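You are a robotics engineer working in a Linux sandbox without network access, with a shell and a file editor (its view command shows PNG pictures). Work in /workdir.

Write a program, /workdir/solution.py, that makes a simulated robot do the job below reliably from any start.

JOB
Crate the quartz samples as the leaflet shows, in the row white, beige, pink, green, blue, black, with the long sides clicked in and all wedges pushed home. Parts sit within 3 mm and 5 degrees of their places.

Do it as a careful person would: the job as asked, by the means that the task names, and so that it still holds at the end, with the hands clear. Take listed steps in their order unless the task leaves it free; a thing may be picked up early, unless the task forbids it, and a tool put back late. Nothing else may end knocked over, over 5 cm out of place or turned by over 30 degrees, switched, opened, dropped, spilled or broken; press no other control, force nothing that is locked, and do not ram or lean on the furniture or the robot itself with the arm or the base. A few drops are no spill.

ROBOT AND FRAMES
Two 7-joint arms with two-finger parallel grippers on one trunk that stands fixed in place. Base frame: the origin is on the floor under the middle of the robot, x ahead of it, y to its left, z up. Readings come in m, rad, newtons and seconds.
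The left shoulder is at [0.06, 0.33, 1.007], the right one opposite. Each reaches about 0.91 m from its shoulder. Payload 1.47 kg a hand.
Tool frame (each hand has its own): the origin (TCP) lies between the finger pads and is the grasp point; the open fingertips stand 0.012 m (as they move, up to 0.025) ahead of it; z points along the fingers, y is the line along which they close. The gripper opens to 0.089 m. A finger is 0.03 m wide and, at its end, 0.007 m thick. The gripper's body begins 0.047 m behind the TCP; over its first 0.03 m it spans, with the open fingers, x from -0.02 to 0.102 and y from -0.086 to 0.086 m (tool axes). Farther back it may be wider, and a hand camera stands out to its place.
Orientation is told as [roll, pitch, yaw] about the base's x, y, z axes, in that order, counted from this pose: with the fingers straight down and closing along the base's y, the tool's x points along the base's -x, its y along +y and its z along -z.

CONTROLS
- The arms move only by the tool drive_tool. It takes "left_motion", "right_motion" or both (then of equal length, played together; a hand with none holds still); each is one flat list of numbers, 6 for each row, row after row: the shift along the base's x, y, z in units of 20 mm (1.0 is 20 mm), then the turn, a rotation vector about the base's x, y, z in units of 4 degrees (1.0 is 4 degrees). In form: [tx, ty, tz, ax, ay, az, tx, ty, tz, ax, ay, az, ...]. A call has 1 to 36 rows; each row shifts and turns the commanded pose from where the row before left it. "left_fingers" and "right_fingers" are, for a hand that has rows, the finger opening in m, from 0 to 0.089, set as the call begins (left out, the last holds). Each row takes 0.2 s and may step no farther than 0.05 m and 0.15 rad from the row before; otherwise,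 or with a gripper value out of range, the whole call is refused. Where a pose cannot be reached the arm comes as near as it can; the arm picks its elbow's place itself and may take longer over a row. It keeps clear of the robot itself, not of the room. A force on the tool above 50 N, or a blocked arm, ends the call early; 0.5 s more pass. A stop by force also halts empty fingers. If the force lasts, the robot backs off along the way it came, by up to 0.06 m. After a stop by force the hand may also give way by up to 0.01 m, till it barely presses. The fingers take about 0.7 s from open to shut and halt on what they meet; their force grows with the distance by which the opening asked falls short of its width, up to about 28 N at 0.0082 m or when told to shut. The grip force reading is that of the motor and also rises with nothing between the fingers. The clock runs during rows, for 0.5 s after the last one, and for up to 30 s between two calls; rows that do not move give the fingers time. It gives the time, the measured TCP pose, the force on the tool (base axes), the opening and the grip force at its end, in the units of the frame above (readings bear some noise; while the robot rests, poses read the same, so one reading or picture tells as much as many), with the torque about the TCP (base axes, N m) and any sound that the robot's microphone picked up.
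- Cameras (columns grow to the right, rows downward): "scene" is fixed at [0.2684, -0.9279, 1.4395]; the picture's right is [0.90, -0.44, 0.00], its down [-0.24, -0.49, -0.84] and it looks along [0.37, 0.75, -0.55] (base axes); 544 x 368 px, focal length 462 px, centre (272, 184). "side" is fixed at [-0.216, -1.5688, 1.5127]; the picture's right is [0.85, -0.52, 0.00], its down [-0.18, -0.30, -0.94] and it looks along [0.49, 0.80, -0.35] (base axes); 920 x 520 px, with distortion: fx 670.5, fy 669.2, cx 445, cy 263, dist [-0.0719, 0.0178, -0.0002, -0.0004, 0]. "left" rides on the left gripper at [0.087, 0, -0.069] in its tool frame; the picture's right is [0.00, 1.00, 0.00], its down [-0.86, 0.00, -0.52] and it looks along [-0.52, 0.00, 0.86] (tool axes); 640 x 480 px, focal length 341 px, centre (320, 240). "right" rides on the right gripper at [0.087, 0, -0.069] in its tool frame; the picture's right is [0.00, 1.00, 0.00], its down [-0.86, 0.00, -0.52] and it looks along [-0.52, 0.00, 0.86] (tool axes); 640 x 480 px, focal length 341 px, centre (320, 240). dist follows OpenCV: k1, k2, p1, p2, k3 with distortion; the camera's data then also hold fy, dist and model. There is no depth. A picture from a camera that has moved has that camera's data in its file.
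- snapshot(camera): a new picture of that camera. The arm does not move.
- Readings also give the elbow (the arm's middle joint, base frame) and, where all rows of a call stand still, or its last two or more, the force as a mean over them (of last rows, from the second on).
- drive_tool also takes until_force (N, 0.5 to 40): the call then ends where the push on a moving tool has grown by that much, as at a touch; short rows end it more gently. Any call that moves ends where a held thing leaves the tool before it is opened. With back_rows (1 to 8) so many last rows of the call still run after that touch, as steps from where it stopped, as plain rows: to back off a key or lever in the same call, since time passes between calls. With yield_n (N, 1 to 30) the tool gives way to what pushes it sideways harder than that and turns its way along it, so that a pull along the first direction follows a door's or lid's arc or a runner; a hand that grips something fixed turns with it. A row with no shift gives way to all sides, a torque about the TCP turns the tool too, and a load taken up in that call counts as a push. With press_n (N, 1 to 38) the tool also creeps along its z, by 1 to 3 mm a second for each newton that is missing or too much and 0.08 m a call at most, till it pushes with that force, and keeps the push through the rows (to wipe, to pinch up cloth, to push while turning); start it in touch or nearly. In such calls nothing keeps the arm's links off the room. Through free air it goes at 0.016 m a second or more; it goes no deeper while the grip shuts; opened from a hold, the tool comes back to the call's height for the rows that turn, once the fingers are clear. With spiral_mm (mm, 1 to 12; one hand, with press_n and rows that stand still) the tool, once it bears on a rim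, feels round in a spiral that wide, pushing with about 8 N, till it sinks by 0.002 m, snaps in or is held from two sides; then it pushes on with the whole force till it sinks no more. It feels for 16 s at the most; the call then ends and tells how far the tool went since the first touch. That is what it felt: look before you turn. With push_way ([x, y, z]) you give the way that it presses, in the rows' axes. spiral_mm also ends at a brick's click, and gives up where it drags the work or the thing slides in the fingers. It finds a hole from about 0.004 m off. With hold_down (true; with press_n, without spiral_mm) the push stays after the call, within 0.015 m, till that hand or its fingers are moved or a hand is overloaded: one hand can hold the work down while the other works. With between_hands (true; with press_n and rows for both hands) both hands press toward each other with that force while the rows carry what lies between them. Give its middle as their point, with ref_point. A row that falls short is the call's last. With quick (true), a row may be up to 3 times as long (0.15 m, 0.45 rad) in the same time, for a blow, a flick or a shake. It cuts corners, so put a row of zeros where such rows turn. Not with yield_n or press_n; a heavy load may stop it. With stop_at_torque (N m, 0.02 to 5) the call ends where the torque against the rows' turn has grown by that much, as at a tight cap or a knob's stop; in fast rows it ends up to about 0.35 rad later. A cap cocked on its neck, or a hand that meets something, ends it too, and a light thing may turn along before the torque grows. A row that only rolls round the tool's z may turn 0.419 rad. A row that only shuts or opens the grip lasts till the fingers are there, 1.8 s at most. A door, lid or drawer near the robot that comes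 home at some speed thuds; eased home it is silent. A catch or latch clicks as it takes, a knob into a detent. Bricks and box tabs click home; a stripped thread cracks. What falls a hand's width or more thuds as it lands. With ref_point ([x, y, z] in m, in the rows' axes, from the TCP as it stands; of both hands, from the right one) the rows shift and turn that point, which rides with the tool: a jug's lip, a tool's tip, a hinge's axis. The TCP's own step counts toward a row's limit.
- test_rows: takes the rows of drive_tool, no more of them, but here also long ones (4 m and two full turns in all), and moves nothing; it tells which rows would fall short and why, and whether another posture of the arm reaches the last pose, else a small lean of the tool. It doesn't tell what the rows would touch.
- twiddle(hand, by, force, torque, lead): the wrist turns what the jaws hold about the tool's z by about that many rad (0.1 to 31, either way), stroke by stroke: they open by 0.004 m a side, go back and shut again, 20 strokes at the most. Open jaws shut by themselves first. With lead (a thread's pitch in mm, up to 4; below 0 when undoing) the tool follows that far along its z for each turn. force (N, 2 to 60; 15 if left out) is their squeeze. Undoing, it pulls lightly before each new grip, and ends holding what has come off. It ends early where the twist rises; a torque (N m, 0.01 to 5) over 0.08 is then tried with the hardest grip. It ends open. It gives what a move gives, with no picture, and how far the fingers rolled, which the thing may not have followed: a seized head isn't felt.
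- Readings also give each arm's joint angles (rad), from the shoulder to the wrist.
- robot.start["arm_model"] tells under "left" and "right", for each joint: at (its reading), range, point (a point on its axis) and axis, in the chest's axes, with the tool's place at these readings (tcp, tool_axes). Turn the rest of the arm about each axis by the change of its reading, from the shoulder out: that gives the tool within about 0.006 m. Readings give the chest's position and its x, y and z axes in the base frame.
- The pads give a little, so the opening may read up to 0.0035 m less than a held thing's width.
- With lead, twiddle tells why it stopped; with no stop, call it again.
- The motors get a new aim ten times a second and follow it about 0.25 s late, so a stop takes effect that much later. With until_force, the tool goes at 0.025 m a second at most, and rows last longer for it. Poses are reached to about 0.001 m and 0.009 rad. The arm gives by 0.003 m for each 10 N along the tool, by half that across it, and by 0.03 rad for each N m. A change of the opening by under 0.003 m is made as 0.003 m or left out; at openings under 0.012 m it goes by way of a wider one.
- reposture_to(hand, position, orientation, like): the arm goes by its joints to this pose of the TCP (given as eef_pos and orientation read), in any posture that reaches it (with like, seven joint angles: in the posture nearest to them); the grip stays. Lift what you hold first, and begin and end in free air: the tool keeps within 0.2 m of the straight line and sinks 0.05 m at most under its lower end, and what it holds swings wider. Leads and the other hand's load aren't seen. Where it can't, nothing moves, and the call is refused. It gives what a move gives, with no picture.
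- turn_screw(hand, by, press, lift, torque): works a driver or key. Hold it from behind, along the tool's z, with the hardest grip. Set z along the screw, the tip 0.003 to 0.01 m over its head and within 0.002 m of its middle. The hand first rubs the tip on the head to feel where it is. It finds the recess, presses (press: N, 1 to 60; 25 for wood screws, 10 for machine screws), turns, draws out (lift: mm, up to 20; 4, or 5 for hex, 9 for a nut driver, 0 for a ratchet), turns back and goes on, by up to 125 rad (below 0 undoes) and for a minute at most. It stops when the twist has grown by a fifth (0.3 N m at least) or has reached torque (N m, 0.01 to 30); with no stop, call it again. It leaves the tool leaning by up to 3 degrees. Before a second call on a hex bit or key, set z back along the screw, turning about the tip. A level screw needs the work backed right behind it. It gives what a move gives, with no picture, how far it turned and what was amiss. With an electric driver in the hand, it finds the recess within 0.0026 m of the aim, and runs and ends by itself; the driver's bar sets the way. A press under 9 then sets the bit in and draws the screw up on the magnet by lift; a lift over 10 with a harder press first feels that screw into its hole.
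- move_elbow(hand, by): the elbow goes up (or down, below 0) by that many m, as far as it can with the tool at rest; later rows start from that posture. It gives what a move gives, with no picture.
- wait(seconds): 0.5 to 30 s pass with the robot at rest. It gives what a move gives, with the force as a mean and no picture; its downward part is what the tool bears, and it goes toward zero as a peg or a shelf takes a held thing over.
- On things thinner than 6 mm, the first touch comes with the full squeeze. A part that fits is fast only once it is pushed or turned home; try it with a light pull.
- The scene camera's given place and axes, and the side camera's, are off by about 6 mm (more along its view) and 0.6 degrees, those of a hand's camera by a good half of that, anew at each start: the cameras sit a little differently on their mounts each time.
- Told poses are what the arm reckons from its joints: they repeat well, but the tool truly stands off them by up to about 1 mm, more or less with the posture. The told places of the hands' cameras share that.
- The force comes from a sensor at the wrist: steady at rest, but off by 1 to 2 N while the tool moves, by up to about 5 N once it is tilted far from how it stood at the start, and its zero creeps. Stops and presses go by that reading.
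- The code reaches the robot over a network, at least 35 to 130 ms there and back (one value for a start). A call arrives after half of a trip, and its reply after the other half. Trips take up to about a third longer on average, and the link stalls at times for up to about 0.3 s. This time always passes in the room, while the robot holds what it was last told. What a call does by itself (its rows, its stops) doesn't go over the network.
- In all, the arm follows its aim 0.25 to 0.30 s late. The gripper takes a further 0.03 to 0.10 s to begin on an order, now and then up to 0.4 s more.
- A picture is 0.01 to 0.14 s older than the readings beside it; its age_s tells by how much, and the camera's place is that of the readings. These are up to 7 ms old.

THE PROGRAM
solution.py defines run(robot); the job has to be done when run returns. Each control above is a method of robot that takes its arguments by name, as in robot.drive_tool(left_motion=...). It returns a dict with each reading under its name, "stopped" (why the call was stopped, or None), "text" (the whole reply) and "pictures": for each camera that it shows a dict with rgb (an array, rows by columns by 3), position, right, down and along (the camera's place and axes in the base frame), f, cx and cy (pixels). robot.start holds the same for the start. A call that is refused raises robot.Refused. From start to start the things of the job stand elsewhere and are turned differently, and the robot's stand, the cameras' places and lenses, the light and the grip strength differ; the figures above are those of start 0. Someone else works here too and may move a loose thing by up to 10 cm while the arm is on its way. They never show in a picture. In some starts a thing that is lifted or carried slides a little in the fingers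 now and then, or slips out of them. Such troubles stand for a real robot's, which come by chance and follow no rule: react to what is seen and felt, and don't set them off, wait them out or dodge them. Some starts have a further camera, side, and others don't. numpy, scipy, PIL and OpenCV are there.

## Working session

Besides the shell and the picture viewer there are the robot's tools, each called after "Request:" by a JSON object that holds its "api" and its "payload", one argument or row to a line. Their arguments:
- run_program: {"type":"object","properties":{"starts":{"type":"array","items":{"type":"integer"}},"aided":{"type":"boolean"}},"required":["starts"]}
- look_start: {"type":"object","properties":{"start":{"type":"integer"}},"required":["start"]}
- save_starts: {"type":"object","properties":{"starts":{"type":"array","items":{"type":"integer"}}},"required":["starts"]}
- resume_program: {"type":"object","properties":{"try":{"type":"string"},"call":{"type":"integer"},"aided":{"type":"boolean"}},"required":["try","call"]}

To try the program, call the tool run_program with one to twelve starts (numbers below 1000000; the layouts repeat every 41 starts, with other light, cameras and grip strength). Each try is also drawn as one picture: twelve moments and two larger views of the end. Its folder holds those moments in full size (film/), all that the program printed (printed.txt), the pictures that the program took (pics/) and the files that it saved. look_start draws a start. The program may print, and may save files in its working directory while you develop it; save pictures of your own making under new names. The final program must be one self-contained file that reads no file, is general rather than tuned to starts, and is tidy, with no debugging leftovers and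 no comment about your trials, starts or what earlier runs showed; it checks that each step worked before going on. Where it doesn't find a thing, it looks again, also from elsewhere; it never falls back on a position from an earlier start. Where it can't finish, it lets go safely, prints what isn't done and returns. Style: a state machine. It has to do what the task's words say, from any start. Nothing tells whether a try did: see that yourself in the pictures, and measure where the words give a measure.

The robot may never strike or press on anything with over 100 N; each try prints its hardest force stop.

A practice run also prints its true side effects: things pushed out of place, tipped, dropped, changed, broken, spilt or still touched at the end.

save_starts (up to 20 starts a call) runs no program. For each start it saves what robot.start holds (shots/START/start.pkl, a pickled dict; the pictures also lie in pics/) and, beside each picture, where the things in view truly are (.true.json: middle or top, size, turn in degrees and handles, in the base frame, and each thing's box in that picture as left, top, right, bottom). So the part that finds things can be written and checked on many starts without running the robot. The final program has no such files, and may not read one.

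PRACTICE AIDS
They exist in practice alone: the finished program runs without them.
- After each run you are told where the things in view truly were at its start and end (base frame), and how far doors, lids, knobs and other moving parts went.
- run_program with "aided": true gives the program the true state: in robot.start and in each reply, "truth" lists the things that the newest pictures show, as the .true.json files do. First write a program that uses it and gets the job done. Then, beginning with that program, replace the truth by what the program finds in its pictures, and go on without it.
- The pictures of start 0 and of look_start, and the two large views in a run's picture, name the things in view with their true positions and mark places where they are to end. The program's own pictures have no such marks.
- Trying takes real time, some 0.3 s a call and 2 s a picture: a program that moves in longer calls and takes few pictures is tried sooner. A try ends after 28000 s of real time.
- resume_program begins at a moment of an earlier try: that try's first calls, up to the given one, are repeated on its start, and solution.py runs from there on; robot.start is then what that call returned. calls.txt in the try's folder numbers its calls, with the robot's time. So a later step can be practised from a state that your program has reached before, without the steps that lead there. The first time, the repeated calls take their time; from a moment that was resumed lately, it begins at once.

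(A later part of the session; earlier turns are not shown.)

View /workdir/view/a.png

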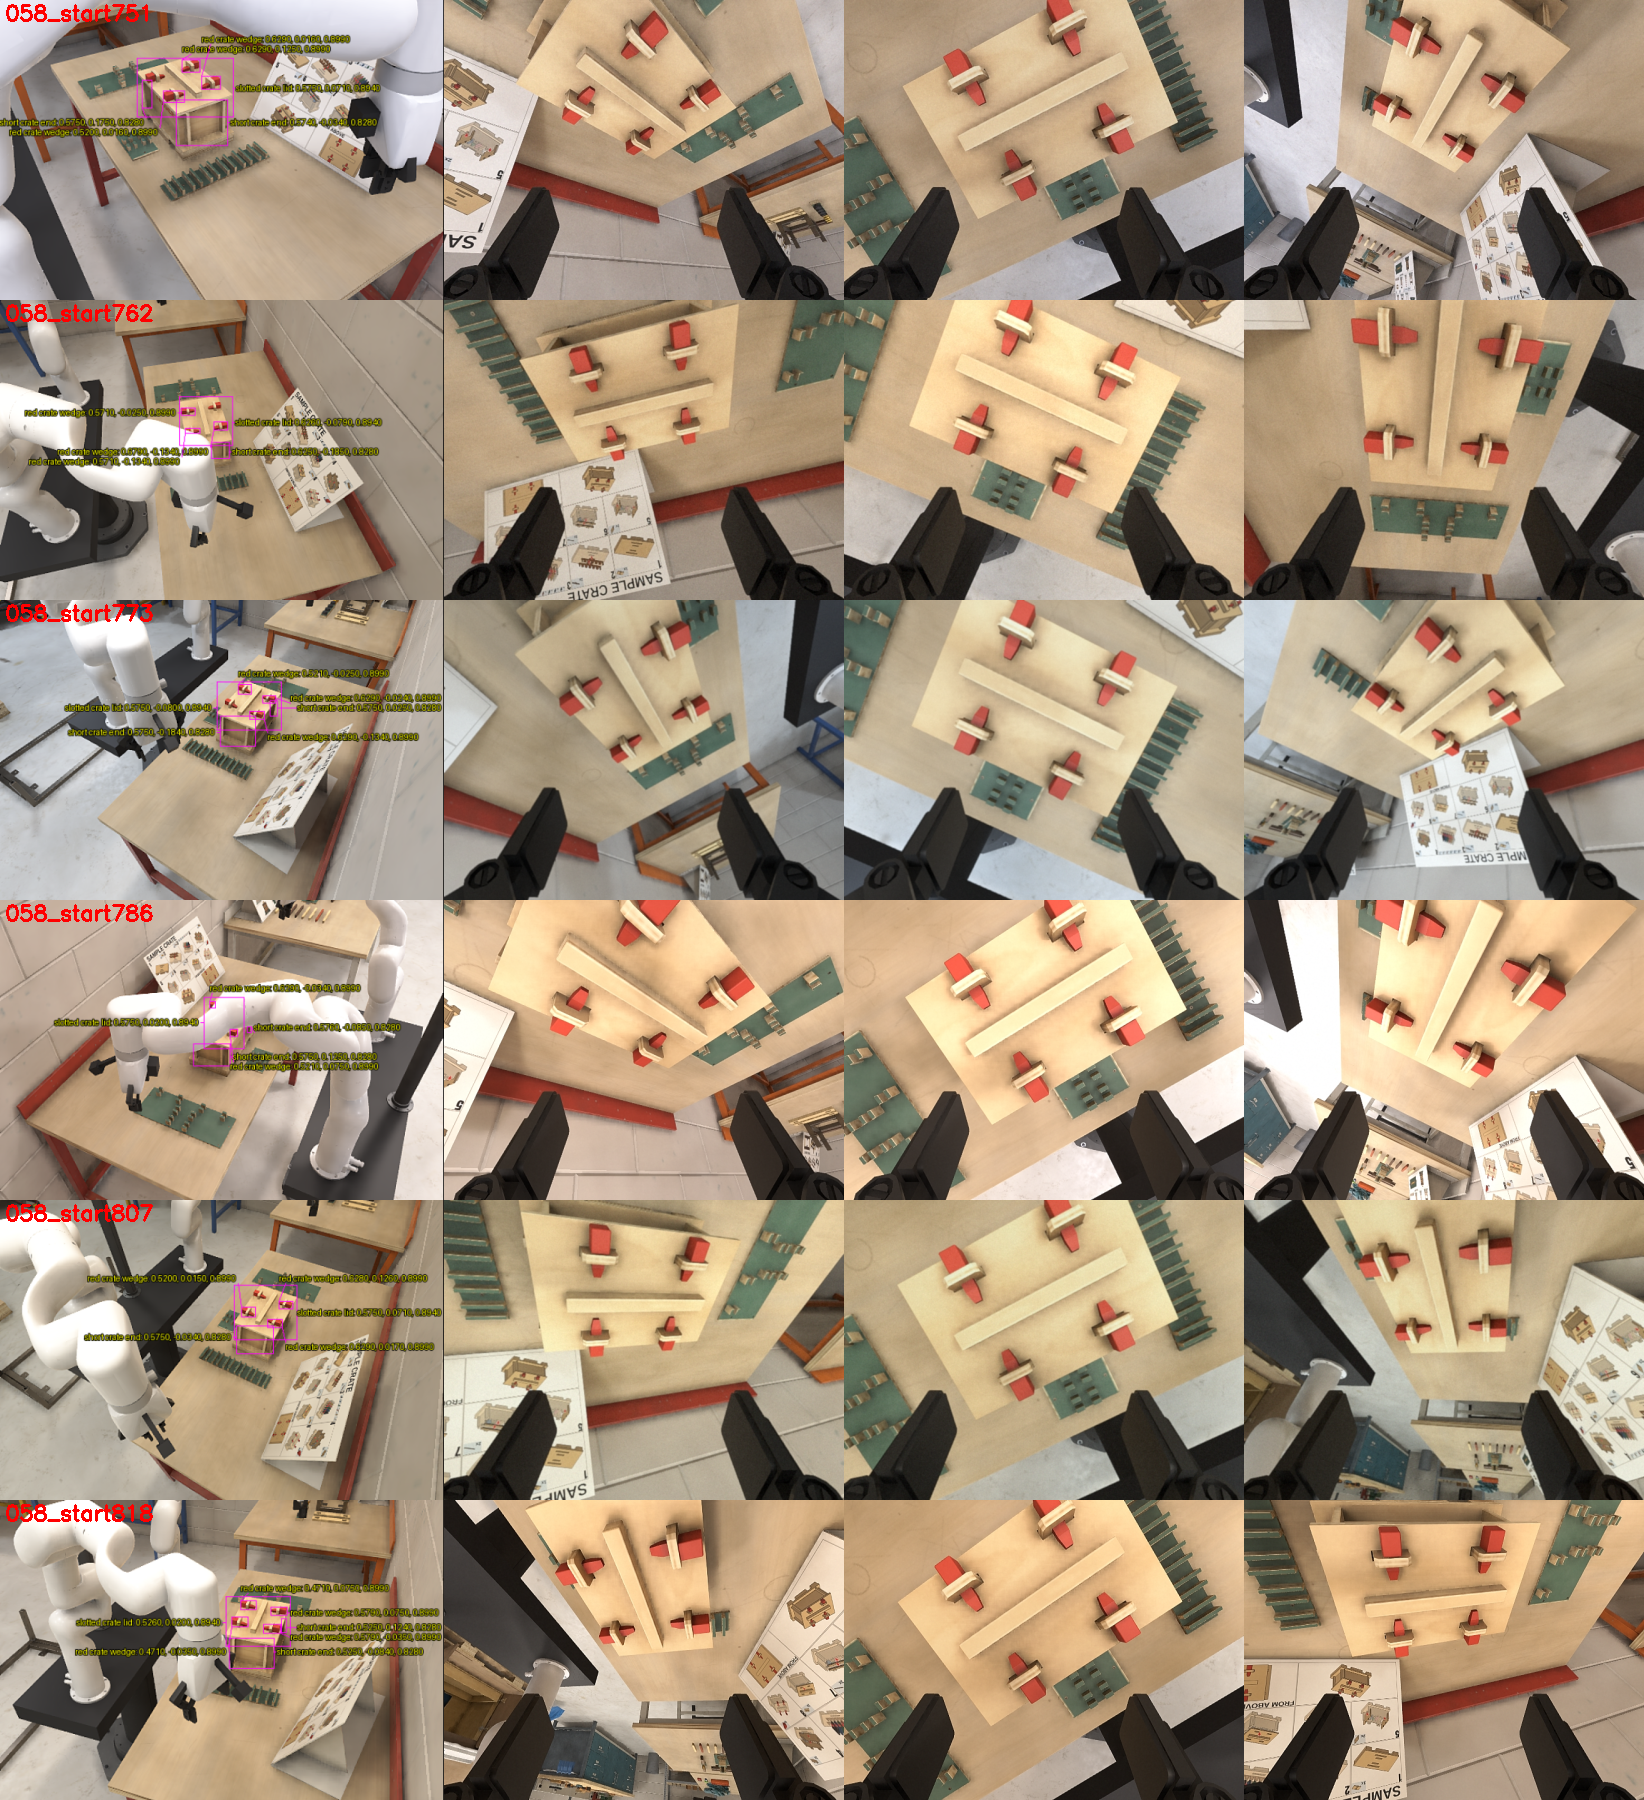

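View /workdir/view/b.png

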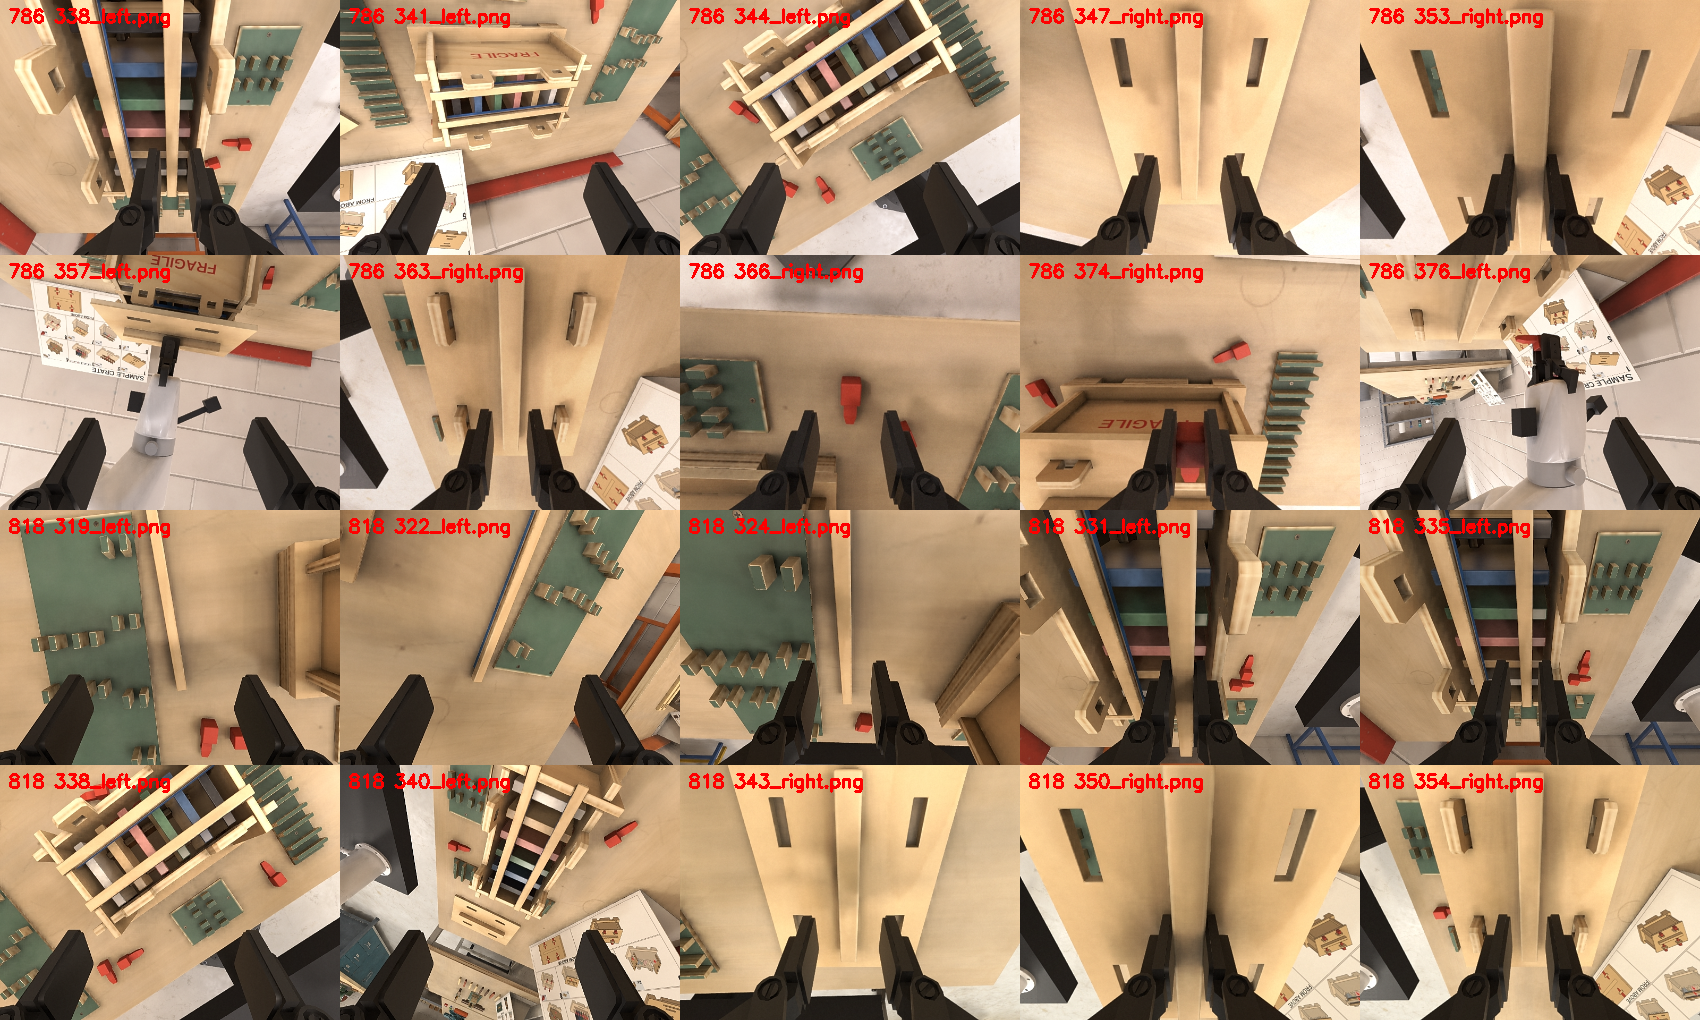

